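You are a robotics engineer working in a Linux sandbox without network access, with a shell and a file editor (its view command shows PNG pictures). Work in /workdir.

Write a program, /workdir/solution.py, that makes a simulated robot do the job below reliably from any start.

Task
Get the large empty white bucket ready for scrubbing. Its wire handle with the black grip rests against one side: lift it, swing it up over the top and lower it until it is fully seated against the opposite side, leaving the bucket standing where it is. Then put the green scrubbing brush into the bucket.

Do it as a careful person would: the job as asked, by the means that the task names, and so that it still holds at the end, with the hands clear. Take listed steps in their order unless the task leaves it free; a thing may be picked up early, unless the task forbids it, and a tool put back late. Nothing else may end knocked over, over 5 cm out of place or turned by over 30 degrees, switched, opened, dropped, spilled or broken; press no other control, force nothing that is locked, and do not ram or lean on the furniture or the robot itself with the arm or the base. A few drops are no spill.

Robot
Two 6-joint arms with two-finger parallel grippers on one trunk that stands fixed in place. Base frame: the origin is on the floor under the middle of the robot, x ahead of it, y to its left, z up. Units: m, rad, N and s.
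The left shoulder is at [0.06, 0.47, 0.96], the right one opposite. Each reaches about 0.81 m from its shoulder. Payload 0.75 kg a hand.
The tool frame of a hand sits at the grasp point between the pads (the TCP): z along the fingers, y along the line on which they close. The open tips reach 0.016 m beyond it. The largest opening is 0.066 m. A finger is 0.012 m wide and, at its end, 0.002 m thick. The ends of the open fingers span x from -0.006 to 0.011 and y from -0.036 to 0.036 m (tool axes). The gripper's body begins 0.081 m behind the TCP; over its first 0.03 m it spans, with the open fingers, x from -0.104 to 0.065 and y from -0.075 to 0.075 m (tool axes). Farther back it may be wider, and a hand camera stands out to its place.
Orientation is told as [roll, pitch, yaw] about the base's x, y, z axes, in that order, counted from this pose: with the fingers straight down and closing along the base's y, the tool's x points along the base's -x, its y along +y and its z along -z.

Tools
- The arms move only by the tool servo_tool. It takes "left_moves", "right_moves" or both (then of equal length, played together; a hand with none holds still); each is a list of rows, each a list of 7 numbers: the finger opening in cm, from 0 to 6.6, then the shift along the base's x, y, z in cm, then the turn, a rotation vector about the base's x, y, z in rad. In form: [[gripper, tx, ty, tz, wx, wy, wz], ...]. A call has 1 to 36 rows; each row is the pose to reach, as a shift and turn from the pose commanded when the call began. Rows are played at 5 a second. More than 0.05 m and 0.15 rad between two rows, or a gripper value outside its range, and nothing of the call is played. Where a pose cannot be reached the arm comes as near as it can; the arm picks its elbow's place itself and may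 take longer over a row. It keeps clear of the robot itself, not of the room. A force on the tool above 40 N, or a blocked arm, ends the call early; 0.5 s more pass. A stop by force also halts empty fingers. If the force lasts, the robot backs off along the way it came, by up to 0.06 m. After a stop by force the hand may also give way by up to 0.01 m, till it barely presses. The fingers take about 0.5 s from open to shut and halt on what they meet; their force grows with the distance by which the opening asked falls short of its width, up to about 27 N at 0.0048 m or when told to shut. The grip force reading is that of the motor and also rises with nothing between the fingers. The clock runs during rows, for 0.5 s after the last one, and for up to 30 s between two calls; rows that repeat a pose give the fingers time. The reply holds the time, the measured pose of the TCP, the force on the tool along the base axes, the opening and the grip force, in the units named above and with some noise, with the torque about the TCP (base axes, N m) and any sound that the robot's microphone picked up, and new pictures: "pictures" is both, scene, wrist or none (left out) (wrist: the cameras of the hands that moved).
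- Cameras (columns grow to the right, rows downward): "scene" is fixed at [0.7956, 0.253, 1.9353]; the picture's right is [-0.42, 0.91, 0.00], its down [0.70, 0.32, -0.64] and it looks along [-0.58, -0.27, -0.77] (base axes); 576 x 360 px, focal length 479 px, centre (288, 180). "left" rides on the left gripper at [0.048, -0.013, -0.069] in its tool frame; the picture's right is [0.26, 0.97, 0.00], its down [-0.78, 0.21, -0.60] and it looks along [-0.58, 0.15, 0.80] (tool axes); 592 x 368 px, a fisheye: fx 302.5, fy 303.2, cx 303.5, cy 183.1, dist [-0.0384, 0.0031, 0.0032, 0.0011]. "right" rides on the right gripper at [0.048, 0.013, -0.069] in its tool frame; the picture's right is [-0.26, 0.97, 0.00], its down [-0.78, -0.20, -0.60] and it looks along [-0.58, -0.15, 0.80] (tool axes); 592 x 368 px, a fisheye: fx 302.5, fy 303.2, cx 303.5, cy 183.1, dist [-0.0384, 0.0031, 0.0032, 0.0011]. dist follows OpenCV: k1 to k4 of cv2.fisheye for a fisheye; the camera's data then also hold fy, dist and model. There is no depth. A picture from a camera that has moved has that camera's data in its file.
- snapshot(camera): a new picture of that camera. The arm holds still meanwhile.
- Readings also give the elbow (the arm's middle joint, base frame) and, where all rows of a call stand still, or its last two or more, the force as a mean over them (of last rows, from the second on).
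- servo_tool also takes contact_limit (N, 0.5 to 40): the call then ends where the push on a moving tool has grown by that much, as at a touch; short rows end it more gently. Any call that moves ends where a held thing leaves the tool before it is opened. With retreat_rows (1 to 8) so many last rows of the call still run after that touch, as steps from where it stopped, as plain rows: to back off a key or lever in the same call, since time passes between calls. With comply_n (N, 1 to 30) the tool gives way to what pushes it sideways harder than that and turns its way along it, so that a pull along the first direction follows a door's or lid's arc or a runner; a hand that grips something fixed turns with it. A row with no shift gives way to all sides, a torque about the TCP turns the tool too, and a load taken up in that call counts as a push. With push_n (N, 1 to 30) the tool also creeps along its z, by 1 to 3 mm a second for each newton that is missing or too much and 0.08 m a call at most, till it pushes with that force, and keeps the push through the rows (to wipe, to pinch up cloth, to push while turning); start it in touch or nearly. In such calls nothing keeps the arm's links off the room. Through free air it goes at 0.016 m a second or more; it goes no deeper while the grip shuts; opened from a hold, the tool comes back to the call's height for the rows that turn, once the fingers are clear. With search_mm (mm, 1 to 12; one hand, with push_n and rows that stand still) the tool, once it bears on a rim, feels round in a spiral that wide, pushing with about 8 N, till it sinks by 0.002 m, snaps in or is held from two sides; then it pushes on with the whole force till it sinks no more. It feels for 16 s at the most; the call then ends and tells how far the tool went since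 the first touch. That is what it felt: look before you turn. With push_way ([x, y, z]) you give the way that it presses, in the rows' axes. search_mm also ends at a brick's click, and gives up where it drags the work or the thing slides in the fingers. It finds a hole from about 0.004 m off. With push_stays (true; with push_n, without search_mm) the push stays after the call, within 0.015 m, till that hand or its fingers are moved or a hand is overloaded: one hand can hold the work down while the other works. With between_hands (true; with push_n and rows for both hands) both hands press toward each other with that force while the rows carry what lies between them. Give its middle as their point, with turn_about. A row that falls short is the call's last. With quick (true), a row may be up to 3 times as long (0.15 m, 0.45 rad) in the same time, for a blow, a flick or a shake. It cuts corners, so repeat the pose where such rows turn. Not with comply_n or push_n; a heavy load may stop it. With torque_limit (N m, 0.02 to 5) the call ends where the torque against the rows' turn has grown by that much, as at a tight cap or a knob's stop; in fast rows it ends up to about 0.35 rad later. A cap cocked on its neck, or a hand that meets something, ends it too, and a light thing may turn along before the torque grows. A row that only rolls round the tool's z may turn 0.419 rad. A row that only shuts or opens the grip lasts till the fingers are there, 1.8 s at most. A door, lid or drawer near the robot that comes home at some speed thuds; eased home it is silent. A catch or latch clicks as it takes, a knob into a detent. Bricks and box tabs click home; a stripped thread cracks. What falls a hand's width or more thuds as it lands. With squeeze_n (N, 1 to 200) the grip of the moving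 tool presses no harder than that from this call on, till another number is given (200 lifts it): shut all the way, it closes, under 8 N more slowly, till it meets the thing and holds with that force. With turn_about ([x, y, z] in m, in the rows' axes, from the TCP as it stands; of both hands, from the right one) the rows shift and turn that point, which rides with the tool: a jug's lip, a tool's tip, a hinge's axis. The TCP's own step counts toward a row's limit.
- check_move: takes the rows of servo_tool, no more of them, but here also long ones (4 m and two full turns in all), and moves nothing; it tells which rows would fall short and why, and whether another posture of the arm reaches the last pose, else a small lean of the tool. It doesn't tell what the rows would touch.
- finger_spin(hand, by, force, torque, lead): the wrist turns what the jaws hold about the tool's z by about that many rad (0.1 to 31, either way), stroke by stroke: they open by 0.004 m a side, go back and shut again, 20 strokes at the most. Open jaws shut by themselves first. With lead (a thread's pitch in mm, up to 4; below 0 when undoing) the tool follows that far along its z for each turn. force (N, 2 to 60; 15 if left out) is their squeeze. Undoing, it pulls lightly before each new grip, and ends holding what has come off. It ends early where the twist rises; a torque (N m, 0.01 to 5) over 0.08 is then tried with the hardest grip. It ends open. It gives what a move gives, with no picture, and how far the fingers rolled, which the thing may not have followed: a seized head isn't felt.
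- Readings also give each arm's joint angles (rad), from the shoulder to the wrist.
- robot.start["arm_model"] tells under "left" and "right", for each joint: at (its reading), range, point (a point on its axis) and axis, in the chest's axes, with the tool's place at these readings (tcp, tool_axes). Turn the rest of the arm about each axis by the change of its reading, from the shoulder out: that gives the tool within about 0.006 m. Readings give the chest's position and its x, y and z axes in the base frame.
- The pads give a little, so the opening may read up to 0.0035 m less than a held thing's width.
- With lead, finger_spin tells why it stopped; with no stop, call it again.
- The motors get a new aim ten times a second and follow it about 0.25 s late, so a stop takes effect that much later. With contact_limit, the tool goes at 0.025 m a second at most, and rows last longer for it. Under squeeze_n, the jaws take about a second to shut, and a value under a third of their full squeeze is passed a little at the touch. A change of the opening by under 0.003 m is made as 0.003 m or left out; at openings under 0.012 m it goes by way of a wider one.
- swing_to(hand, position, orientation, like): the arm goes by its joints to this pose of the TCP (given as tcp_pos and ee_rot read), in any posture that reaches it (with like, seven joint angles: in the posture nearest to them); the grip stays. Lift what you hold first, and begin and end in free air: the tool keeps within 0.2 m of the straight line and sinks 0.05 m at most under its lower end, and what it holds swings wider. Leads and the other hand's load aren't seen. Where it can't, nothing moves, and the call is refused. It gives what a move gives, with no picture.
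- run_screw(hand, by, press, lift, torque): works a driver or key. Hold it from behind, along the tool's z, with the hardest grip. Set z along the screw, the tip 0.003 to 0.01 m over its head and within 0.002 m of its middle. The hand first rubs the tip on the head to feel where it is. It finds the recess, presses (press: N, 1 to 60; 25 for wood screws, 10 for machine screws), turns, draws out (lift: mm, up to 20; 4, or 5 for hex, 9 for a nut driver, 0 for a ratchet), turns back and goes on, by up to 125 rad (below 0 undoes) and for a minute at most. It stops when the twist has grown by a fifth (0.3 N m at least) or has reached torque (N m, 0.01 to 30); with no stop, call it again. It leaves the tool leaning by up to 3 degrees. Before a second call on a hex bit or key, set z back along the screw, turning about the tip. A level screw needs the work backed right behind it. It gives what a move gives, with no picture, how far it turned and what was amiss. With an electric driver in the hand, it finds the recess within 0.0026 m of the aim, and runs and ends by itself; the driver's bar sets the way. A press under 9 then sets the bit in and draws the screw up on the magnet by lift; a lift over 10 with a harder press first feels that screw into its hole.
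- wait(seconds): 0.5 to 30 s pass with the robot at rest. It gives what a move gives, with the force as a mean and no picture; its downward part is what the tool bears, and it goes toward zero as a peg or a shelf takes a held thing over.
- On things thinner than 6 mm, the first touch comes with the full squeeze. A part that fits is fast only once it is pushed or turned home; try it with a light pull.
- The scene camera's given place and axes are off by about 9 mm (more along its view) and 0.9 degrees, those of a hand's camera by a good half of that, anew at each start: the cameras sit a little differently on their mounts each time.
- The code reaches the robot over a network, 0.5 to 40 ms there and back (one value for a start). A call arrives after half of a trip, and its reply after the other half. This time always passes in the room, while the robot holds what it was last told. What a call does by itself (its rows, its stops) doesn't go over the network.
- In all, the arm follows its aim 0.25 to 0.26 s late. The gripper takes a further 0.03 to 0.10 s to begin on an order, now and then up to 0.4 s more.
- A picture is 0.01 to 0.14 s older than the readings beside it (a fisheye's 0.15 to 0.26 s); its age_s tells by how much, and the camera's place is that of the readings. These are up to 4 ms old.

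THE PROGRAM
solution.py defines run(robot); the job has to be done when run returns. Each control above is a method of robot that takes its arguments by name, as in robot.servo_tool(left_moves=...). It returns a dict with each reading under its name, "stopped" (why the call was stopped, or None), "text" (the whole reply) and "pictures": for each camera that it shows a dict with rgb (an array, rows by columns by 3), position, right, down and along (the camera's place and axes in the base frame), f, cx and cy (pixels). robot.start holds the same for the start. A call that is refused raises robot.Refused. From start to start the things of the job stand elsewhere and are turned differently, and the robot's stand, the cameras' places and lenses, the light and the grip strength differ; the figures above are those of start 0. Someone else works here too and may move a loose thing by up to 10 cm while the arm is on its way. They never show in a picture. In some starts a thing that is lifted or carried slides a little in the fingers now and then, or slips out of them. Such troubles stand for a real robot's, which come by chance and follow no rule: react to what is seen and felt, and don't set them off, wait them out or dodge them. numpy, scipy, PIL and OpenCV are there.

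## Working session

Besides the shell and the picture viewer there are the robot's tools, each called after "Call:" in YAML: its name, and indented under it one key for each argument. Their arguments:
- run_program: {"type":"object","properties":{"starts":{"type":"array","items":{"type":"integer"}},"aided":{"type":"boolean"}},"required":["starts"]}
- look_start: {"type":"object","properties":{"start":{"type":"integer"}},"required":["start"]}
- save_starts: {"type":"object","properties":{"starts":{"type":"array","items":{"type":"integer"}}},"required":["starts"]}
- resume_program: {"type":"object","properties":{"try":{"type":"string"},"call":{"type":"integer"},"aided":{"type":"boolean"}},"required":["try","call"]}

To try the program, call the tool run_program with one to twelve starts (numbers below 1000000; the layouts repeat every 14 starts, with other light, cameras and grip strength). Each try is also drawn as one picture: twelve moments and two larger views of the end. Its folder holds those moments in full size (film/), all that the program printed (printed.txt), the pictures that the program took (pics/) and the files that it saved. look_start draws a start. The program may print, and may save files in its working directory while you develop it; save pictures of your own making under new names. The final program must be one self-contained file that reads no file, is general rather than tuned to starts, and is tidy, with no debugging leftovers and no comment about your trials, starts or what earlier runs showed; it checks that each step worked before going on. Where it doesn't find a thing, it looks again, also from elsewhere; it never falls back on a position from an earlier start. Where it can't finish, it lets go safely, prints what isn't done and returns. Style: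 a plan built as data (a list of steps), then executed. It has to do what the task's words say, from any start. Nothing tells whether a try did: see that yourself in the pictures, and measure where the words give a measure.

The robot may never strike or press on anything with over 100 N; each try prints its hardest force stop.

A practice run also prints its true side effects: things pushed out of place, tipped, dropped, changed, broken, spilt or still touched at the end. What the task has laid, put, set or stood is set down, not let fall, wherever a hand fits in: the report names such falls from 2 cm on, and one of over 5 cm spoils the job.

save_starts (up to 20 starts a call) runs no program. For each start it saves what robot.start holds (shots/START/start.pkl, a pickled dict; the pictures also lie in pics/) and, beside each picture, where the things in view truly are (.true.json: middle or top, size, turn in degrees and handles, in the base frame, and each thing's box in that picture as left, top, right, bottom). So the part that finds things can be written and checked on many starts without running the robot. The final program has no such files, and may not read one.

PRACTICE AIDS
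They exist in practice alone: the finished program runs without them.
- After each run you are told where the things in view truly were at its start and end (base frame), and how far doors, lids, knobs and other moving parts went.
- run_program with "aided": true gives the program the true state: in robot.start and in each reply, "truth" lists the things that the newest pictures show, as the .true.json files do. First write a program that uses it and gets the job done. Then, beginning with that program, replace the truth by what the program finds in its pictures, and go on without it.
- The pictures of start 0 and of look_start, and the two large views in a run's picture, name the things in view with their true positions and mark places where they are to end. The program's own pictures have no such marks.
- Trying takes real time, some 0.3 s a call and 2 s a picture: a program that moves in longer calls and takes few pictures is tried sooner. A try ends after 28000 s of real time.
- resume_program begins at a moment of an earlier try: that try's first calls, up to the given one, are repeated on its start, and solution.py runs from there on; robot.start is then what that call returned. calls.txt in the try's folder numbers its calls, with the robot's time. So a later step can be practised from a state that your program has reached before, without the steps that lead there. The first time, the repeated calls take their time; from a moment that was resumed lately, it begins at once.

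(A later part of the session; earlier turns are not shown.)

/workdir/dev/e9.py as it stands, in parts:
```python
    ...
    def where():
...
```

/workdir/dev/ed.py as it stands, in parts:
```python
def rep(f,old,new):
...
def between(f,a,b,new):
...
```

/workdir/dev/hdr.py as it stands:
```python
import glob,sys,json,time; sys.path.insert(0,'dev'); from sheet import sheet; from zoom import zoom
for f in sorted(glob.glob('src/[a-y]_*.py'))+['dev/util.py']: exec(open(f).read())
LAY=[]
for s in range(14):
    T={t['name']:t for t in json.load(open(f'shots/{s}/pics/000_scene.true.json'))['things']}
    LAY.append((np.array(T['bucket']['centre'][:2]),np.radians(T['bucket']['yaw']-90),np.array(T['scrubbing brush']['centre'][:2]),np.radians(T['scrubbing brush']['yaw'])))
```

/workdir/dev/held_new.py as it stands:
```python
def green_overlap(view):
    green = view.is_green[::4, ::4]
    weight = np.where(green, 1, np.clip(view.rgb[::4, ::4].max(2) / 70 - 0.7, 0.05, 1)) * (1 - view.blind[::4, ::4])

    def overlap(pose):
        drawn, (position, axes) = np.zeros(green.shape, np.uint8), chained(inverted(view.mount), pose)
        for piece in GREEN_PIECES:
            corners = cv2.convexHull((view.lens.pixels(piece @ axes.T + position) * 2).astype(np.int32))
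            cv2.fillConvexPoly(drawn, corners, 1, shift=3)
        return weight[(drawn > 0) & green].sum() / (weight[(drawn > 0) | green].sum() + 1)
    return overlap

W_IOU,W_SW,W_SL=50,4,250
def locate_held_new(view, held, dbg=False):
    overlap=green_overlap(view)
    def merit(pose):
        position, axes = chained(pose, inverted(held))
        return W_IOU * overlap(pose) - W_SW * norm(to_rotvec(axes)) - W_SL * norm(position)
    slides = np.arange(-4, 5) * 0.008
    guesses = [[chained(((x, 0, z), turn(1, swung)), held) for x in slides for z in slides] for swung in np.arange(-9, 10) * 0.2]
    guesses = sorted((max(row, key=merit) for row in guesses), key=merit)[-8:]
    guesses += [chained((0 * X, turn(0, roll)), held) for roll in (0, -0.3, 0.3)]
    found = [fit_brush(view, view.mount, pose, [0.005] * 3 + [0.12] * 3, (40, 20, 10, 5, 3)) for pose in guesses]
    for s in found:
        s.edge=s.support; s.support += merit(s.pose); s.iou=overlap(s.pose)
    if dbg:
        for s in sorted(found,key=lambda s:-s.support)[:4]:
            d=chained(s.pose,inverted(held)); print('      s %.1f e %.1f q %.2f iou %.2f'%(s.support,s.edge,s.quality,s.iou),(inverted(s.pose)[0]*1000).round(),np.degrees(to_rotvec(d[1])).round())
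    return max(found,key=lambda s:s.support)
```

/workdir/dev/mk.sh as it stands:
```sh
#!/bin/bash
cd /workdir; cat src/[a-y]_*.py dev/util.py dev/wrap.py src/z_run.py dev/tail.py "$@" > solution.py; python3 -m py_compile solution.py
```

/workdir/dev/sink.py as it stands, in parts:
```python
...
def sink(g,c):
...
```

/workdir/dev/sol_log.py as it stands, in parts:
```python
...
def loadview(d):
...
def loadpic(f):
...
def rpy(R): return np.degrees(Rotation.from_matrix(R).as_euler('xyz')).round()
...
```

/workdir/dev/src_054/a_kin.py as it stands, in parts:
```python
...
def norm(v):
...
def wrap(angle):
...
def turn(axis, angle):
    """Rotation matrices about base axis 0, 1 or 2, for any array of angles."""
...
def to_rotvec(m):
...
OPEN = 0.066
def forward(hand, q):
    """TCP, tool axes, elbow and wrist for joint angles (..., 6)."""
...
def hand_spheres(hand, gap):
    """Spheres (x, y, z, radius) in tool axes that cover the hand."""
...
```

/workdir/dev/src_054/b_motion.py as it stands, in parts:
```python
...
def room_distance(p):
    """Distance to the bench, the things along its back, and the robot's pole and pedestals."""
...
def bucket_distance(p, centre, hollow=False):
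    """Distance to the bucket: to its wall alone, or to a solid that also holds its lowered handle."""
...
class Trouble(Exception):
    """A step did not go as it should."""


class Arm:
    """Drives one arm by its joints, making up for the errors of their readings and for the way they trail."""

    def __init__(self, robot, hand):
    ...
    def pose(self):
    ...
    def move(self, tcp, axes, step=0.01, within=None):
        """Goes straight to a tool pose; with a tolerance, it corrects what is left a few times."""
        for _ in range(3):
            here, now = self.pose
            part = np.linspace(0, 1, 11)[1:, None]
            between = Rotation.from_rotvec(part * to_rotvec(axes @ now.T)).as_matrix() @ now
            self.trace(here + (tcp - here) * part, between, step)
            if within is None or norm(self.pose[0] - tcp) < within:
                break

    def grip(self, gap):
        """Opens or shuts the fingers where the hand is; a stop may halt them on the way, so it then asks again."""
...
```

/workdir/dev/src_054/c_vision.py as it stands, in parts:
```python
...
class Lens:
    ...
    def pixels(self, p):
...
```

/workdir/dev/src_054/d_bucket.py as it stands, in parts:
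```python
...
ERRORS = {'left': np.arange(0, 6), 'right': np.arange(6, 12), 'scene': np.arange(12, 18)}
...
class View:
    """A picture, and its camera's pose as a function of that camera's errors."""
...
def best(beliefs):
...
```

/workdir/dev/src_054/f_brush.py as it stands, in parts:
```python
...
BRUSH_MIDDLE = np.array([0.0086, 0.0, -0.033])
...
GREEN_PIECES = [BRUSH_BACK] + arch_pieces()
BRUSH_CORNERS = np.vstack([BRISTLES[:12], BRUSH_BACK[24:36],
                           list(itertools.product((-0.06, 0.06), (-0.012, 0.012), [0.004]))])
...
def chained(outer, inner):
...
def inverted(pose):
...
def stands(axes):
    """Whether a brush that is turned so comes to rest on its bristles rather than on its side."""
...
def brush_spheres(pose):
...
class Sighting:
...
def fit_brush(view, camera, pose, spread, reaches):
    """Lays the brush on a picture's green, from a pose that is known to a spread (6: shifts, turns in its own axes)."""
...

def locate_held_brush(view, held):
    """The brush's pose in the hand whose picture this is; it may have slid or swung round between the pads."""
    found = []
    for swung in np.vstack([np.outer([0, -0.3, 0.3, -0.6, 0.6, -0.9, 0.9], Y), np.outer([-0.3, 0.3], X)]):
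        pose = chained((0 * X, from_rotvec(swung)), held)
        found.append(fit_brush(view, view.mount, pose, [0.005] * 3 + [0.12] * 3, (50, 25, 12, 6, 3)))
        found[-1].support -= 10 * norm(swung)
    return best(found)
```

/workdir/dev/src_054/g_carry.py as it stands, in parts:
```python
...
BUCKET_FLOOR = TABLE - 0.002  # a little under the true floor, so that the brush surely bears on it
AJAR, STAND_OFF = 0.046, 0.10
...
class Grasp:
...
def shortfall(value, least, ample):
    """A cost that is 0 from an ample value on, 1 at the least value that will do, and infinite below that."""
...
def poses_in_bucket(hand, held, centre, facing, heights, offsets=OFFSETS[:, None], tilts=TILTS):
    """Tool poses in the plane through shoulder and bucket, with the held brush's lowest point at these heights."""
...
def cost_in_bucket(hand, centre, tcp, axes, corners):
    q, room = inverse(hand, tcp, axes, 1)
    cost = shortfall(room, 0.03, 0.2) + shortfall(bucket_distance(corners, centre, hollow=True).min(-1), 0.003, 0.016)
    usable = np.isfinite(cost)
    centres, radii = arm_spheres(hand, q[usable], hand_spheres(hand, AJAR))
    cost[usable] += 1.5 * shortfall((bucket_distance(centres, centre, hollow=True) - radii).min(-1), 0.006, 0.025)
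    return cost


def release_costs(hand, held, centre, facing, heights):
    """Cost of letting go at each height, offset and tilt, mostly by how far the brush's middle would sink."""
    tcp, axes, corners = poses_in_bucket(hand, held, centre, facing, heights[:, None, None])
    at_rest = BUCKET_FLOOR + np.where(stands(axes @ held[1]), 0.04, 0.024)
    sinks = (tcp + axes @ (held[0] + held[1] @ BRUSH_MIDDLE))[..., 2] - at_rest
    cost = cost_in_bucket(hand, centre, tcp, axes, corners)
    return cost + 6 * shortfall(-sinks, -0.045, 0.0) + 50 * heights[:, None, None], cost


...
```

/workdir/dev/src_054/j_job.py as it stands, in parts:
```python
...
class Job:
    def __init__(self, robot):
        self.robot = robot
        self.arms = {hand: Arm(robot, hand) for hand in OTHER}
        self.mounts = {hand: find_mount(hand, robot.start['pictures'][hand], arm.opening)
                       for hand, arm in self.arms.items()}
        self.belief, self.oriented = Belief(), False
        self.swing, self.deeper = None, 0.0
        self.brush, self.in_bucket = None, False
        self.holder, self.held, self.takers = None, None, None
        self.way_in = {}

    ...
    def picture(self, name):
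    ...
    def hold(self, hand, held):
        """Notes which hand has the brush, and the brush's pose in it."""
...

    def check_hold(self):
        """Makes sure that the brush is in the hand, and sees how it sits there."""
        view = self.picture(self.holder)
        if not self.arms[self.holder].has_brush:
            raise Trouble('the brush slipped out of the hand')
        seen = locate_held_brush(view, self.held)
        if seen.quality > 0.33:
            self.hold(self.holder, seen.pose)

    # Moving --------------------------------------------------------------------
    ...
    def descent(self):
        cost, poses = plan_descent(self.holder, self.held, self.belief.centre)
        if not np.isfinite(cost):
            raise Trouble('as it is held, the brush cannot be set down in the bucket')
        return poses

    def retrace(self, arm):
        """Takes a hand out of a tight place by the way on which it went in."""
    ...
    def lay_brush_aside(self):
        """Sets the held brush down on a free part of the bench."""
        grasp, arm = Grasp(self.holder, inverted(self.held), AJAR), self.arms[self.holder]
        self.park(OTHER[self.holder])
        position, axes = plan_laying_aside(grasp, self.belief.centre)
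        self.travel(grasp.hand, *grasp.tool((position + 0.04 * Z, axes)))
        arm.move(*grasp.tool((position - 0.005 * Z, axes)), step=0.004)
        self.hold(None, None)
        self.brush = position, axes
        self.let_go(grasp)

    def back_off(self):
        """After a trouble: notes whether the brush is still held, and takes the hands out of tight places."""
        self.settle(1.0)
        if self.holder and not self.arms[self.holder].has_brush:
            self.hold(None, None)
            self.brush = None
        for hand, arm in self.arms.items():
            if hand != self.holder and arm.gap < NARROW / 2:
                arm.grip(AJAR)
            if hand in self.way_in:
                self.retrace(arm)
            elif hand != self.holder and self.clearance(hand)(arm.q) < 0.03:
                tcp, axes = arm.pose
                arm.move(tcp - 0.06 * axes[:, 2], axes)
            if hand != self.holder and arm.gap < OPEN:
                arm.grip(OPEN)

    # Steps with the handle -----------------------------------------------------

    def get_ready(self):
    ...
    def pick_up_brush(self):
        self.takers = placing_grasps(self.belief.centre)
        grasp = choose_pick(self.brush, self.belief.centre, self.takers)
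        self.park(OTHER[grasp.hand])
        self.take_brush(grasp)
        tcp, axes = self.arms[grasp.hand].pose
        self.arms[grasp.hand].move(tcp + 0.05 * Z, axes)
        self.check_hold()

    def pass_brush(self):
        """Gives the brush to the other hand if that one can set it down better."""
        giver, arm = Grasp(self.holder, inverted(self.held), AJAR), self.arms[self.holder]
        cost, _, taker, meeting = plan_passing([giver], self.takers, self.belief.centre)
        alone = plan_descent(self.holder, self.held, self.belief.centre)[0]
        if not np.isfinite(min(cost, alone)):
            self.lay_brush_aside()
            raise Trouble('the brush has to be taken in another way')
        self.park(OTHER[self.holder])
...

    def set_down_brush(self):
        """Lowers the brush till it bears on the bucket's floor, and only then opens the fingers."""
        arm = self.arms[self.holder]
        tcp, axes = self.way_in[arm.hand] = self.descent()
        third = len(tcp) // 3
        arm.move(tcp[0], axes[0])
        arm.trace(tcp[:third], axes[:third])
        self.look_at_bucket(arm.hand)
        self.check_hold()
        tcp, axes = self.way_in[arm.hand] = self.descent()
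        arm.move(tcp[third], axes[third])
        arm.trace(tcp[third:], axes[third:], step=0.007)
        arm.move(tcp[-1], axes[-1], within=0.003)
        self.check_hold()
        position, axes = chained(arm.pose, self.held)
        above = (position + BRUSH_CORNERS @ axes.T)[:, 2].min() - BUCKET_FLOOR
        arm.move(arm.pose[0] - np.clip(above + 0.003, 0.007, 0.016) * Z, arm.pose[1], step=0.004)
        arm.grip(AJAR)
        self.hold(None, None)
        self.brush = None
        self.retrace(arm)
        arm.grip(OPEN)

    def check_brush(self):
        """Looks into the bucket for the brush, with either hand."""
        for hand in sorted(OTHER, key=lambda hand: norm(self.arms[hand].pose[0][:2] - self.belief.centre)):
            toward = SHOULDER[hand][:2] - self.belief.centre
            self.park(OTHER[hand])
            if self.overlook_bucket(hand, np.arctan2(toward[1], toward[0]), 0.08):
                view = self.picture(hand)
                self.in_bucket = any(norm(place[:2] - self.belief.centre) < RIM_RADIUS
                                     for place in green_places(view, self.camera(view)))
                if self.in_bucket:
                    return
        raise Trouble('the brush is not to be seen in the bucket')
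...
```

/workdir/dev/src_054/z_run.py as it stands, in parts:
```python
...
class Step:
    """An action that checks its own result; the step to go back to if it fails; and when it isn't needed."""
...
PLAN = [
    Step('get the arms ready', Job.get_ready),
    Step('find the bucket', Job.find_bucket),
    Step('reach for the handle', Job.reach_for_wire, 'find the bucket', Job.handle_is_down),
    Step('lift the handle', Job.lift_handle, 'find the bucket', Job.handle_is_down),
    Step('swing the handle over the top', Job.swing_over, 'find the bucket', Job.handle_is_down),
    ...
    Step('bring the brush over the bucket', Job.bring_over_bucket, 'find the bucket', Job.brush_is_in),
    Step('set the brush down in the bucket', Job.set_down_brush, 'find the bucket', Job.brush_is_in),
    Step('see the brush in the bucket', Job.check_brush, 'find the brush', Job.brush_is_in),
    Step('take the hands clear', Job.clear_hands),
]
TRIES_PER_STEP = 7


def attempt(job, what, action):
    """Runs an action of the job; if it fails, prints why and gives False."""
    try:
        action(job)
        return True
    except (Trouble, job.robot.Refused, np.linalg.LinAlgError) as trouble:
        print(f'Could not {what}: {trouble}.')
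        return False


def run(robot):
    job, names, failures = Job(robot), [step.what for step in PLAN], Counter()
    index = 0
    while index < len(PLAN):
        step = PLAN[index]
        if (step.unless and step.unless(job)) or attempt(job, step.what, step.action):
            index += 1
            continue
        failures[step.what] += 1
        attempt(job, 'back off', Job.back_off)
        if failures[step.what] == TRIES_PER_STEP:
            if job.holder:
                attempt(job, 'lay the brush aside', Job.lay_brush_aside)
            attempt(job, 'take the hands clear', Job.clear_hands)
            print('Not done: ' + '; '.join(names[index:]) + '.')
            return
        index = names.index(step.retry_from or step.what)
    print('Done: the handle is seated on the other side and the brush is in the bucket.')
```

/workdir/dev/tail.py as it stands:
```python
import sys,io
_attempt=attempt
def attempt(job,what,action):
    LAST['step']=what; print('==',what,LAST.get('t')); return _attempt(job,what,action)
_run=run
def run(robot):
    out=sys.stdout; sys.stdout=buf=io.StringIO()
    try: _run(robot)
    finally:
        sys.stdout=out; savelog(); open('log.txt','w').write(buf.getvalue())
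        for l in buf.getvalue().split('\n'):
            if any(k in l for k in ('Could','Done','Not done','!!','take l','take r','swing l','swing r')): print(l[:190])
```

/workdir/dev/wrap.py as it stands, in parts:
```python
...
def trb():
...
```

```bash
cd /workdir && cat dev/ed.py && cat > dev/t.py <<'EOF'
from ed import *
s=open('src/f_brush.py').read()
i=s.index('def locate_held_brush(view, held):')
s=s[:i]+'''def green_overlap(view):
    """A function that tells how well a brush, at a pose in the hand, covers the green in that hand's picture.

    It gives the area common to both as a share of the area of either; what is too dark to tell hardly counts.
    """
    green = view.is_green[::4, ::4]
    weight = np.where(green, 1, np.clip(view.rgb[::4, ::4].max(2) / 70 - 0.7, 0.05, 1)) * (1 - view.blind[::4, ::4])

    def overlap(pose):
        drawn, (position, axes) = np.zeros(green.shape, np.uint8), chained(inverted(view.mount), pose)
        for piece in GREEN_PIECES:
            corners = cv2.convexHull((view.lens.pixels(piece @ axes.T + position) * 2).astype(np.int32))
            cv2.fillConvexPoly(drawn, corners, 1, shift=3)
        return weight[(drawn > 0) & green].sum() / (weight[(drawn > 0) | green].sum() + 1)
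    return overlap


def locate_held_brush(view, held):
    """The brush's pose in the hand whose picture this is; it may have slid and swung round between the pads."""
    overlap, slides = green_overlap(view), np.arange(-4, 5) * 0.008

    def merit(pose):
        position, axes = chained(pose, inverted(held))
        return 50 * overlap(pose) - 250 * norm(position) - 4 * norm(to_rotvec(axes))

    guesses = [max((chained(((x, 0, z), turn(1, swung)), held) for x in slides for z in slides), key=merit)
               for swung in np.arange(-9, 10) * 0.2]
    guesses = sorted(guesses, key=merit)[-8:] + [chained((0 * X, turn(0, roll)), held) for roll in (0, -0.3, 0.3)]
    found = [fit_brush(view, view.mount, pose, [0.005] * 3 + [0.12] * 3, (40, 20, 10, 5, 3)) for pose in guesses]
    return best(Sighting(seen.pose, overlap(seen.pose), seen.support + merit(seen.pose)) for seen in found)


def came_along(before, after):
    """Whether the brush looks the same in two pictures from a hand that has moved in between."""
    first, second = (view.is_green & (view.blind < 0.5) for view in (before, after))
    return (first & second).sum() > 0.7 * (first | second).sum()
'''
open('src/f_brush.py','w').write(s)

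rep('src/b_motion.py','''    """A step did not go as it should."""
''','''    """A step did not go as it should."""


class Slid(Trouble):
    """The brush is still in the hand, but does not sit there as its way was planned for."""
''')
rep('src/b_motion.py','''        """Goes straight to a tool pose; with a tolerance, it corrects what is left a few times."""
''','''        """Goes straight to a tool pose near by; with a tolerance, it corrects what is left a few times."""
        if norm(to_rotvec(axes @ self.pose[1].T)) > 0.7:
            raise Trouble(f'the {self.hand} hand would have to turn too far on the spot')
''')
rep('src/g_carry.py','''def release_costs(hand, held, centre, facing, heights):
    """Cost of letting go at each height, offset and tilt, mostly by how far the brush's middle would sink."""
    tcp, axes, corners = poses_in_bucket(hand, held, centre, facing, heights[:, None, None])
    at_rest = BUCKET_FLOOR + np.where(stands(axes @ held[1]), 0.04, 0.024)
    sinks = (tcp + axes @ (held[0] + held[1] @ BRUSH_MIDDLE))[..., 2] - at_rest
    cost = cost_in_bucket(hand, centre, tcp, axes, corners)
    return cost + 6 * shortfall(-sinks, -0.045, 0.0) + 50 * heights[:, None, None], cost
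''','''def sinking(position, axes):
    """How far the middle of a brush that is let go at this pose sinks till it rests on the bucket's floor."""
    return (position + axes @ BRUSH_MIDDLE)[..., 2] - BUCKET_FLOOR - np.where(stands(axes), 0.04, 0.024)


def release_costs(hand, held, centre, facing, heights):
    """Costs of letting go and of passing at each height, offset and tilt."""
    tcp, axes, corners = poses_in_bucket(hand, held, centre, facing, heights[:, None, None])
    cost, sinks = cost_in_bucket(hand, centre, tcp, axes, corners), sinking(*chained((tcp, axes), held))
    return cost + 6 * shortfall(-sinks, -0.045, 0.0) + 50 * heights[:, None, None], cost
''')
rep('src/g_carry.py','hand_spheres(hand, AJAR))\n    cost[usable] += 1.5','hand_spheres(hand, OPEN))\n    cost[usable] += 1.5')

rep('src/j_job.py','''    def check_hold(self):
        """Makes sure that the brush is in the hand, and sees how it sits there."""
        view = self.picture(self.holder)
        if not self.arms[self.holder].has_brush:
            raise Trouble('the brush slipped out of the hand')
        seen = locate_held_brush(view, self.held)
        if seen.quality > 0.33:
            self.hold(self.holder, seen.pose)
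''','''    def check_hold(self, play=0.03):
        """Makes sure that the brush is in the hand, sees how it sits there, and that it has slid no more than this."""
        view, (position, axes) = self.picture(self.holder), self.held
        if not self.arms[self.holder].has_brush:
            raise Trouble('the brush slipped out of the hand')
        seen = locate_held_brush(view, self.held)
        if seen.quality < 0.65:
            raise Trouble('the brush is not to be made out in the hand')
        self.hold(self.holder, seen.pose)
        if norm(seen.pose[0] - position + BRUSH_CORNERS @ (seen.pose[1] - axes).T).max() > play:
            raise Slid('the brush slid in the fingers')
''')
rep('src/j_job.py',"raise Trouble('as it is held, the brush cannot be set down in the bucket')","raise Slid('as it is held, the brush cannot be set down in the bucket')")
rep('src/j_job.py',"grasp, arm = Grasp(self.holder, inverted(self.held), AJAR), self.arms[self.holder]\n        self.park","grasp, arm = Grasp(self.holder, inverted(self.held), OPEN), self.arms[self.holder]\n        self.park")
rep('src/j_job.py','''            if hand != self.holder and arm.gap < OPEN:
                arm.grip(OPEN)
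''','''            if hand != self.holder and arm.gap < OPEN:
                arm.grip(OPEN)
        if self.holder:
            self.raise_brush()
''')
rep('src/j_job.py','''    def back_off(self):''','''    def raise_brush(self):
        """Lifts the held brush clear of the bench and the bucket, should it hang too low."""
        arm = self.arms[self.holder]
        spheres = brush_spheres(chained(arm.pose, self.held))
        distances = np.minimum(room_distance(spheres[:, :3]), bucket_distance(spheres[:, :3], self.belief.centre))
        lacking = (0.02 + spheres[:, 3] - distances).max()
        if lacking > 0.005:
            arm.move(arm.pose[0] + lacking * Z, arm.pose[1])

    def back_off(self):''')
rep('src/j_job.py','''    def set_down_brush(self):
        """Lowers the brush till it bears on the bucket's floor, and only then opens the fingers."""
''','''    def lower_brush(self):
        """Lowers the brush till it bears on the bucket's floor, where it may well turn in the fingers."""
''')
rep('src/j_job.py','''        self.check_hold()
        position, axes = chained(arm.pose, self.held)
        above = (position + BRUSH_CORNERS @ axes.T)[:, 2].min() - BUCKET_FLOOR
        arm.move(arm.pose[0] - np.clip(above + 0.003, 0.007, 0.016) * Z, arm.pose[1], step=0.004)
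        arm.grip(AJAR)
        self.hold(None, None)
        self.brush = None
        self.retrace(arm)
        arm.grip(OPEN)
''','''        self.check_hold(play=np.inf)
        position, axes = chained(arm.pose, self.held)
        if sinking(position, axes) > 0.055:
            raise Slid('the brush would topple from too high')
        above = (position + BRUSH_CORNERS @ axes.T)[:, 2].min() - BUCKET_FLOOR
        arm.move(arm.pose[0] - np.clip(above + 0.003, 0.007, 0.016) * Z, arm.pose[1], step=0.004)

    def release_brush(self):
        """Opens the fingers, and leaves the bucket once the brush is seen to stay behind as the hand rises a little."""
        arm = self.arms[self.holder]
        (tcp, axes), (way_tcp, way_axes) = arm.pose, self.way_in[arm.hand]
        arm.grip(AJAR)
        arm.grip(OPEN)
        for twist in (0.25, -0.25, 0.0):
            before = self.picture(arm.hand)
            arm.move(way_tcp[-6], way_axes[-6], step=0.007)
            if not came_along(before, self.picture(arm.hand)):
                self.hold(None, None)
                self.brush, self.set_down = None, True
                self.retrace(arm)
                return
            arm.move(tcp, axes, step=0.007)
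            arm.move(tcp, axes @ turn(2, twist))
        arm.grip(0)
        raise Slid('the brush is caught between the fingers')
''')
rep('src/j_job.py','self.brush, self.in_bucket = None, False','self.brush, self.set_down, self.in_bucket = None, False, False')
rep('src/z_run.py',"""    Step('set the brush down in the bucket', Job.set_down_brush, 'find the bucket', Job.brush_is_in),
""","""    Step("lower the brush to the bucket's floor", Job.lower_brush, 'find the bucket', Job.brush_is_in),
    Step('let go of the brush', Job.release_brush, 'find the bucket', Job.brush_is_in),
""")
rep('src/z_run.py',"TRIES_PER_STEP = 7","AFTER_A_SLIDE = 'get the brush into the better hand'\nTRIES_PER_STEP = 7")
s=open('src/z_run.py').read()
i=s.index('def attempt(')
s=s[:i]+'''def attempt(job, what, action):
    """Runs an action of the job; if it fails, prints why and gives the trouble."""
    try:
        action(job)
    except (Trouble, job.robot.Refused, np.linalg.LinAlgError) as trouble:
        print(f'Could not {what}: {trouble}.')
        return trouble
    return None


def run(robot):
    job, names, failures = Job(robot), [step.what for step in PLAN], Counter()
    index = 0
    while index < len(PLAN):
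        step = PLAN[index]
        trouble = None if step.unless and step.unless(job) else attempt(job, step.what, step.action)
        if trouble is None:
            index += 1
            continue
        failures[step.what] += 1
        attempt(job, 'back off', Job.back_off)
        if failures[step.what] == TRIES_PER_STEP:
            if job.holder:
                attempt(job, 'lay the brush aside', Job.lay_brush_aside)
            attempt(job, 'take the hands clear', Job.clear_hands)
            print('Not done: ' + '; '.join(names[index:]) + '.')
            return
        index = names.index(AFTER_A_SLIDE if isinstance(trouble, Slid) and job.holder else step.retry_from or step.what)
    if job.set_down:
        print('Done: the handle is seated on the other side and the brush is in the bucket.')
    else:
        print('Not done as asked: the handle is seated and the brush is in the bucket, but it fell in.')
'''
open('src/z_run.py','w').write(s)
EOF
python3 -c "import sys; sys.path.insert(0,'dev'); exec(open('dev/t.py').read())" && cat src/*.py | awk 'length>120'; grep -n "def best" -A3 src/*.py
```

```text
def rep(f,old,new):
    s=open(f).read(); assert s.count(old)==1,(f,old,s.count(old)); open(f,'w').write(s.replace(old,new))
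def between(f,a,b,new):
    s=open(f).read(); i=s.index(a); j=s.index(b,i); open(f,'w').write(s[:i]+new+s[j:])
src/d_bucket.py:219:def best(beliefs):
src/d_bucket.py-220-    return max(beliefs, key=lambda belief: belief.support)
src/d_bucket.py-221-
src/d_bucket.py-222-
```

```bash
cd /workdir && cat > dev/t.py <<'EOF'
from ed import *
between('src/j_job.py','    def release_brush(self):','    def check_brush(self):','''    def release_brush(self):
        """Opens the fingers, and leaves the bucket once the brush is seen to stay behind as the hand rises a little."""
        arm, held = self.arms[self.holder], self.held
        (tcp, axes), (way_tcp, way_axes) = arm.pose, self.way_in[arm.hand]
        arm.grip(AJAR)
        self.hold(None, None)
        self.brush, self.set_down = None, True
        arm.grip(OPEN)
        for twist in (0.25, -0.25, 0.0):
            before = self.picture(arm.hand)
            arm.move(way_tcp[-6], way_axes[-6], step=0.007)
            if not came_along(before, self.picture(arm.hand)):
                self.retrace(arm)
                return
            arm.move(tcp, axes, step=0.007)
            arm.move(tcp, axes @ turn(2, twist))
        arm.grip(0)
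        self.hold(arm.hand, held)
        self.set_down = False
        raise Slid('the brush is caught between the fingers')

''')
s=open('dev/wrap.py').read()
s+='''
_ca=came_along
def came_along(a,b):
    f,g=(v.is_green&(v.blind<.5) for v in (a,b)); print('   along iou %.2f area %d %d'%((f&g).sum()/max((f|g).sum(),1),f.sum(),g.sum()),trb()); return _ca(a,b)
_sk=sinking
def sinking(p,a):
    r=_sk(p,a)
    if np.ndim(r)==0: print('   sinks %.3f'%r)
    return r
'''
open('dev/wrap.py','w').write(s)
rep('dev/tail.py',"'swing l','swing r')","'along','sinks')")
EOF
python3 -c "import sys; sys.path.insert(0,'dev'); exec(open('dev/t.py').read())"; cat > dev/t2.py <<'EOF'
exec(open('dev/hdr.py').read())
import pickle,re,os
# pictures of back grasps: overlap at the logged pose
for f in sorted(glob.glob('runs/05[0-2]*/log.txt')):
    L=None
    for l in open(f):
        m=re.match(r'\s*(\d+) held\s+q (\S+) .* at \[(.*?)\] \[(.*?)\] gap (\S+)',l)
        if m and float(m[5])>.028:
            L=L or pickle.load(open(f[:-3]+'pkl','rb')); d,B,T,step=L[int(m[1])][:4]; v=loadview(d)
            tool=forward(d['name'],d['q']+B['mean'][ERRORS[d['name']]])[:2]
            R=Rotation.from_euler('xyz',[float(x) for x in m[4].split()],degrees=True).as_matrix(); p=np.array([float(x) for x in m[3].split()])-R@BRUSH_MIDDLE
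            held=chained(inverted(tool),(p,R)); S=locate_held_brush(v,held); dd=chained(inverted(held),S.pose)
            print(f.split('/')[1],m[1],'old q',m[2],'overlap %.2f'%S.quality,(dd[0]*1000).round(),rpy(dd[1]))
J=dict(); 
a,b=[View(loadpic(f)) for f in ('runs/056_start7010/pics/125_left.png','runs/057_start7010/pics/127_left.png')]
f,g=a.is_green,b.is_green; print('wedged iou',(f&g).sum()/(f|g).sum())
EOF
python3 dev/t2.py; cat dev/plan14.py; time python3 dev/plan14.py
```

```text
051_start205 15 old q 0.57 overlap 0.71 [-1. -1. -1.] [-0.  1. -1.]
051_start205 21 old q 0.74 overlap 0.84 [-0. -0.  0.] [-0. -1. -0.]
051_start205 22 old q 0.75 overlap 0.89 [-0. -1. -0.] [ 0. -0. -0.]
051_start3017 15 old q 0.55 overlap 0.88 [ 0.  0. -0.] [-0.  0.  1.]
051_start3017 21 old q 0.45 overlap 0.87 [ 0. -1.  0.] [ 0. -0. -0.]
051_start3017 22 old q 0.58 overlap 0.80 [ 1. -0. -1.] [0. 1. 1.]
wedged iou 0.6292338209769403
exec(open('dev/hdr.py').read())
def desc(g):
    z=g.pose[1][:,2]; end=np.sign(g.pose[0][0]); return '%s end%+d t%.0f cam-%s'%(g.hand[0],end,np.degrees(np.arcsin(abs(z[0]))),'out' if g.pose[1][0,0]*end>0 else 'in')
for s in map(int,sys.argv[1:]):
    c,_,b,yaw=LAY[s]; R=turn(2,yaw); brush=(np.r_[b,TABLE+BAR_HEIGHT]-R@[.0086,0,0],R); t=time.time()
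    T=placing_grasps(c); sw=None
    try: g=choose_pick(brush,c,T)
    except Trouble as e: print(s,e); continue
    d=plan_descent(g.hand,inverted(g.pose),c)[0]; cost,_,tk,m=plan_passing([g],T,c)
    print(s,'pick',desc(g),'%.1f direct %.1f pass %.1f'%(g.cost,d+g.cost,cost),tk and (desc(tk),'%.1f apart %.3f'%(tk.cost,hands_apart(g,tk)),m[0],rpy(m[1]),'bend %.2f'%(inverse(tk.hand,*tk.tool(m),1)[0][2]-ELBOW_BEND)),'%.1fs'%(time.time()-t))
real	0m0.356s
user	0m0.496s
sys	0m0.060s
```

```bash
cd /workdir && python3 dev/plan14.py 0 1 2 3 4 5 6 7 8 9 10 11 12 13 | cut -c1-170; dev/mk.sh; echo built
```

```text
0 pick l end-1 t58 cam-in 0.8 direct inf pass 3.3 ('r end+1 t15 cam-out', '1.2 apart 0.016', array([0.39 , 0.105, 1.   ]), array([  46.,   23., -113.]), 'bend 0.83') 8.3s
1 pick l end-1 t58 cam-in 0.5 direct inf pass 3.2 ('r end+1 t15 cam-out', '1.2 apart 0.016', array([0.39, 0.14, 1.  ]), array([ 69.,   0., -90.]), 'bend 0.73') 7.5s
2 pick l end-1 t0 cam-in 0.1 direct 2.6 pass 8.4 ('r end+1 t58 cam-out', '5.5 apart 0.015', array([0.39, 0.07, 1.24]), array([  46.,    0., -113.]), 'bend 0.79') 16.7s
3 pick l end-1 t45 cam-in 0.3 direct inf pass 4.7 ('r end+1 t30 cam-out', '2.7 apart 0.028', array([0.345, 0.175, 1.   ]), array([  46.,   23., -113.]), 'bend 0.75') 7.6s
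4 pick l end+1 t45 cam-in 0.2 direct inf pass 4.7 ('r end-1 t30 cam-out', '2.7 apart 0.028', array([0.39 , 0.175, 1.   ]), array([-46., -23.,  68.]), 'bend 0.65') 7.3s
5 pick l end+1 t58 cam-in 0.6 direct inf pass 4.7 ('r end-1 t15 cam-out', '1.9 apart 0.016', array([0.345, 0.14 , 1.   ]), array([-69.,   0.,  90.]), 'bend 0.82') 7.7s
6 pick l end+1 t30 cam-in 0.3 direct 7.1 pass 6.5 ('r end-1 t45 cam-out', '3.6 apart 0.027', array([0.3 , 0.21, 1.  ]), array([-46., -23.,  68.]), 'bend 0.85') 12.5s
7 pick l end+1 t45 cam-in 0.3 direct inf pass 4.5 ('r end-1 t30 cam-out', '2.4 apart 0.028', array([0.345, 0.175, 1.   ]), array([-46., -23.,  68.]), 'bend 0.75') 7.5s
8 pick l end-1 t58 cam-in 0.9 direct inf pass 5.4 ('r end+1 t30 cam-out', '2.8 apart 0.027', array([0.39, 0.21, 1.  ]), array([ 69.,  23., -90.]), 'bend 0.69') 8.1s
9 pick l end-1 t30 cam-in 0.2 direct inf pass 8.2 ('r end+1 t58 cam-out', '6.0 apart 0.026', array([0.39, 0.21, 1.  ]), array([  69.,    0., -113.]), 'bend 0.70') 7.9s
10 pick l end-1 t0 cam-in 0.0 direct 5.6 pass 7.9 ('r end+1 t58 cam-out', '5.2 apart 0.015', array([0.39, 0.07, 1.24]), array([  46.,    0., -113.]), 'bend 0.79') 15.2s
11 pick l end-1 t58 cam-in 0.9 direct inf pass 4.6 ('r end+1 t30 cam-out', '1.9 apart 0.027', array([0.3  , 0.175, 1.   ]), array([  46.,   23., -113.]), 'bend 0.81') 11.
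12 pick l end+1 t45 cam-in 0.2 direct inf pass 4.7 ('r end-1 t30 cam-out', '2.7 apart 0.028', array([0.39 , 0.175, 1.   ]), array([-46., -23.,  68.]), 'bend 0.65') 7.6s
13 pick l end+1 t15 cam-in 0.1 direct 6.0 pass 7.8 ('r end-1 t58 cam-out', '5.1 apart 0.028', array([0.3 , 0.21, 1.  ]), array([-23., -23.,  45.]), 'bend 0.77') 13.1s
built
```

Call:
run_program:
  starts: [7010,5011,5014,5009,5007,7004]
  aided: true

```text
start 7010: the program ran to its end; ended at 192 s after 118 calls; force stops 0; side effects: none; picture: runs/058_start7010/film.png
truly, at the start (base frame, m): bucket handle middle [0.287, -0.076, 1.098], turned to 93.0 degrees (shut 93.0, open -93.0); scrubbing brush middle [0.343, 0.272, 0.902], turned 152.0 degrees; bucket middle [0.405, -0.015, 0.992], turned -63.0 degrees; wooden spoon middle [0.452, 0.63, 0.868], turned 88.0 degrees; bench burner knob middle [0.632, 0.428, 0.923], turned to 0.0 degrees (shut 0.0, open 160.0); bench burner spark button middle [0.634, 0.32, 0.923], slid to -0.0 (shut 0.0, open 0.006)
truly, at the end (base frame, m): bucket handle middle [0.521, 0.048, 1.098], turned to -93.0 degrees (shut 93.0, open -93.0); scrubbing brush middle [0.404, 0.009, 0.906], turned 124.0 degrees; bucket middle [0.403, -0.012, 0.992], turned -63.0 degrees; wooden spoon middle [0.452, 0.63, 0.868], turned 88.0 degrees; bench burner knob middle [0.632, 0.428, 0.923], turned to 0.0 degrees (shut 0.0, open 160.0); bench burner spark button middle [0.634, 0.32, 0.923], slid to -0.0 (shut 0.0, open 0.006)
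truly, parts that move: bucket handle turns from 93 (shut) to -93 (open) degrees: 93 at the start, -93 to 93 on the way, -93 at the end; bench burner knob turns from 0 (shut) to 160 (open) degrees: 0 at the start, 0 to 0 on the way, 0 at the end; bench burner spark button slides from 0 (shut) to 6 (open) mm: -0 at the start, -0 to -0 on the way, -0 at the end
   take l end-1 t0 cam-in roll 0
   sinks 0.037
   along iou 0.38 area 20479 7867  | brush [0.404, 0.009, 0.906] yaw 124 tilt 0 low 0.864
Done: the handle is seated on the other side and the brush is in the bucket.

start 5011: the program ran to its end; ended at 192 s after 118 calls; force stops 0; side effects: none; picture: runs/058_start5011/film.png
truly, at the start (base frame, m): bucket handle middle [0.399, -0.108, 1.098], turned to 93.0 degrees (shut 93.0, open -93.0); scrubbing brush middle [0.41, 0.336, 0.902], turned 101.0 degrees; bucket middle [0.46, 0.01, 0.992], turned -27.0 degrees; wooden spoon middle [0.545, 0.589, 0.868], turned 88.0 degrees; bench burner knob middle [0.632, 0.428, 0.923], turned to 0.0 degrees (shut 0.0, open 160.0)
truly, at the end (base frame, m): bucket handle middle [0.519, 0.128, 1.098], turned to -93.0 degrees (shut 93.0, open -93.0); scrubbing brush middle [0.45, 0.021, 0.906], turned -47.0 degrees; bucket middle [0.459, 0.01, 0.992], turned -27.0 degrees; wooden spoon middle [0.545, 0.589, 0.868], turned 88.0 degrees; bench burner knob middle [0.632, 0.428, 0.923], turned to 0.0 degrees (shut 0.0, open 160.0); bench burner spark button middle [0.634, 0.32, 0.923], slid to -0.0 (shut 0.0, open 0.006)
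truly, parts that move: bucket handle turns from 93 (shut) to -93 (open) degrees: 93 at the start, -93 to 93 on the way, -93 at the end; bench burner knob turns from 0 (shut) to 160 (open) degrees: 0 at the start, 0 to 0 on the way, 0 at the end; bench burner spark button slides from 0 (shut) to 6 (open) mm: -0 at the start, -0 to -0 on the way, -0 at the end
   take l end+1 t15 cam-in roll 0
   sinks 0.042
   along iou 0.26 area 19762 5060  | brush [0.45, 0.021, 0.906] yaw -47 tilt 0 low 0.864
Done: the handle is seated on the other side and the brush is in the bucket.

start 5014: the program ran to its end; ended at 195 s after 121 calls; force stops 0; side effects: none; picture: runs/058_start5014/film.png
truly, at the start (base frame, m): bucket handle middle [0.245, 0.069, 1.098], turned to 93.0 degrees (shut 93.0, open -93.0); scrubbing brush middle [0.336, 0.31, 0.902], turned 152.0 degrees; bucket middle [0.372, 0.032, 0.992], turned -106.0 degrees; wooden spoon middle [0.472, 0.53, 0.868], turned 88.0 degrees; bench burner knob middle [0.632, 0.328, 0.923], turned to 0.0 degrees (shut 0.0, open 160.0)
truly, at the end (base frame, m): bucket handle middle [0.499, -0.005, 1.098], turned to -93.0 degrees (shut 93.0, open -93.0); scrubbing brush middle [0.365, 0.041, 0.906], turned 124.0 degrees; bucket middle [0.372, 0.032, 0.992], turned -106.0 degrees; wooden spoon middle [0.472, 0.53, 0.868], turned 88.0 degrees; bench burner knob middle [0.632, 0.328, 0.923], turned to 0.0 degrees (shut 0.0, open 160.0)
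truly, parts that move: bucket handle turns from 93 (shut) to -93 (open) degrees: 93 at the start, -93 to 93 on the way, -93 at the end; bench burner knob turns from 0 (shut) to 160 (open) degrees: 0 at the start, 0 to 0 on the way, 0 at the end; bench burner spark button slides from 0 (shut) to 6 (open) mm: -0 at the start, -0 to -0 on the way, -0 at the end
   take l end+1 t15 cam-out roll 0
Could not pick up the brush: the brush slid in the fingers.
   sinks 0.043
   !! servo_tool None ["left hand out of reach, approached as far as the arm can: row 1 (row 1: the arm can't take that pose from this posture; short by 0.0 m and 0.052 rad)"]
   along iou 0.69 area 17762 12234  | brush [0.365, 0.041, 0.906] yaw 124 tilt 0 low 0.864
Done: the handle is seated on the other side and the brush is in the bucket.

start 5009: the program ran to its end; ended at 282 s after 168 calls; force stops 0; side effects: none; picture: runs/058_start5009/film.png
truly, at the start (base frame, m): bucket handle middle [0.251, -0.107, 1.098], turned to 93.0 degrees (shut 93.0, open -93.0); scrubbing brush middle [0.473, 0.309, 0.902], turned -29.0 degrees; bucket middle [0.381, -0.079, 0.992], turned -78.0 degrees; wooden spoon middle [0.505, 0.58, 0.868], turned 88.0 degrees; bench burner knob middle [0.632, 0.378, 0.923], turned to 0.0 degrees (shut 0.0, open 160.0)
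truly, at the end (base frame, m): bucket handle middle [0.511, -0.051, 1.098], turned to -93.0 degrees (shut 93.0, open -93.0); scrubbing brush middle [0.384, -0.069, 0.906], turned -127.0 degrees; bucket middle [0.381, -0.078, 0.992], turned -78.0 degrees; wooden spoon middle [0.505, 0.58, 0.868], turned 88.0 degrees; bench burner knob middle [0.632, 0.378, 0.923], turned to 0.0 degrees (shut 0.0, open 160.0)
truly, parts that move: bucket handle turns from 93 (shut) to -93 (open) degrees: 93 at the start, -93 to 93 on the way, -93 at the end; bench burner knob turns from 0 (shut) to 160 (open) degrees: 0 at the start, 0 to 0 on the way, 0 at the end; bench burner spark button slides from 0 (shut) to 6 (open) mm: -0 at the start, -0 to -0 on the way, -0 at the end
   take l end-1 t58 cam-in roll 0
   !! servo_tool stopped in row 5 (left hand): the held thing left the tool; the commanded pose is now the measured one []
Could not pick up the brush: the left arm fell short (stopped in row 5 (left hand): the held thing left the tool; the commanded pose is now the measured one).
   take l end-1 t58 cam-in roll 0
   take r end+1 t30 cam-out roll 0
   sinks 0.029
   along iou 0.47 area 34714 16220  | brush [0.384, -0.069, 0.906] yaw -127 tilt 0 low 0.864
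Done: the handle is seated on the other side and the brush is in the bucket.

start 5007: the program ran to its end; ended at 340 s after 216 calls; force stops 0; side effects: none; picture: runs/058_start5007/film.png
truly, at the start (base frame, m): bucket handle middle [0.442, 0.078, 1.098], turned to 93.0 degrees (shut 93.0, open -93.0); scrubbing brush middle [0.494, 0.234, 0.902], turned -69.0 degrees; bucket middle [0.49, -0.046, 0.992], turned -159.0 degrees; wooden spoon middle [0.55, 0.58, 0.868], turned 88.0 degrees
truly, at the end (base frame, m): bucket handle middle [0.536, -0.171, 1.098], turned to -93.0 degrees (shut 93.0, open -93.0); scrubbing brush middle [0.497, -0.037, 0.906], turned 43.0 degrees; bucket middle [0.489, -0.047, 0.992], turned -159.0 degrees; wooden spoon middle [0.55, 0.58, 0.868], turned 88.0 degrees
truly, parts that move: bucket handle turns from 93 (shut) to -93 (open) degrees: 93 at the start, -93 to 93 on the way, -93 at the end; bench burner spark button slides from 0 (shut) to 6 (open) mm: -0 at the start, -0 to -0 on the way, -0 at the end; bench burner knob turns from 0 (shut) to 160 (open) degrees: 0 at the start, 0 to 0 on the way, 0 at the end
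   take l end+1 t0 cam-in roll 0
Could not get the brush into the better hand: the brush has to be taken in another way.
   take l end+1 t0 cam-in roll 0
Could not pick up the brush: the brush is not where it was.
   take l end+1 t0 cam-in roll 0
Could not get the brush into the better hand: the brush has to be taken in another way.
   take l end+1 t45 cam-out roll 0
Could not pick up the brush: the brush slid in the fingers.
   take r end-1 t45 cam-out roll 0
   sinks 0.030
   along iou 0.42 area 21199 8881  | brush [0.497, -0.037, 0.906] yaw 43 tilt 0 low 0.864
Done: the handle is seated on the other side and the brush is in the bucket.

start 7004: the program ran to its end; ended at 232 s after 142 calls; force stops 0; side effects: none; picture: runs/058_start7004/film.png
truly, at the start (base frame, m): bucket handle middle [0.425, 0.021, 1.098], turned to 93.0 degrees (shut 93.0, open -93.0); scrubbing brush middle [0.391, 0.277, 0.902], turned 71.0 degrees; bucket middle [0.482, -0.099, 0.992], turned -155.0 degrees
truly, at the end (base frame, m): bucket handle middle [0.537, -0.219, 1.098], turned to -93.0 degrees (shut 93.0, open -93.0); scrubbing brush middle [0.48, -0.101, 0.906], turned 37.0 degrees; bucket middle [0.481, -0.099, 0.992], turned -155.0 degrees
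truly, parts that move: bucket handle turns from 93 (shut) to -93 (open) degrees: 93 at the start, -93 to 93 on the way, -93 at the end; bench burner knob turns from 0 (shut) to 160 (open) degrees: 0 at the start, 0 to 0 on the way, 0 at the end; bench burner spark button slides from 0 (shut) to 6 (open) mm: -0 at the start, -0 to -0 on the way, -0 at the end
   take l end+1 t45 cam-in roll 0
   take r end-1 t30 cam-out roll 0
   sinks 0.027
   along iou 0.51 area 31639 16217  | brush [0.48, -0.101, 0.906] yaw 37 tilt 0 low 0.864
Done: the handle is seated on the other side and the brush is in the bucket.
```

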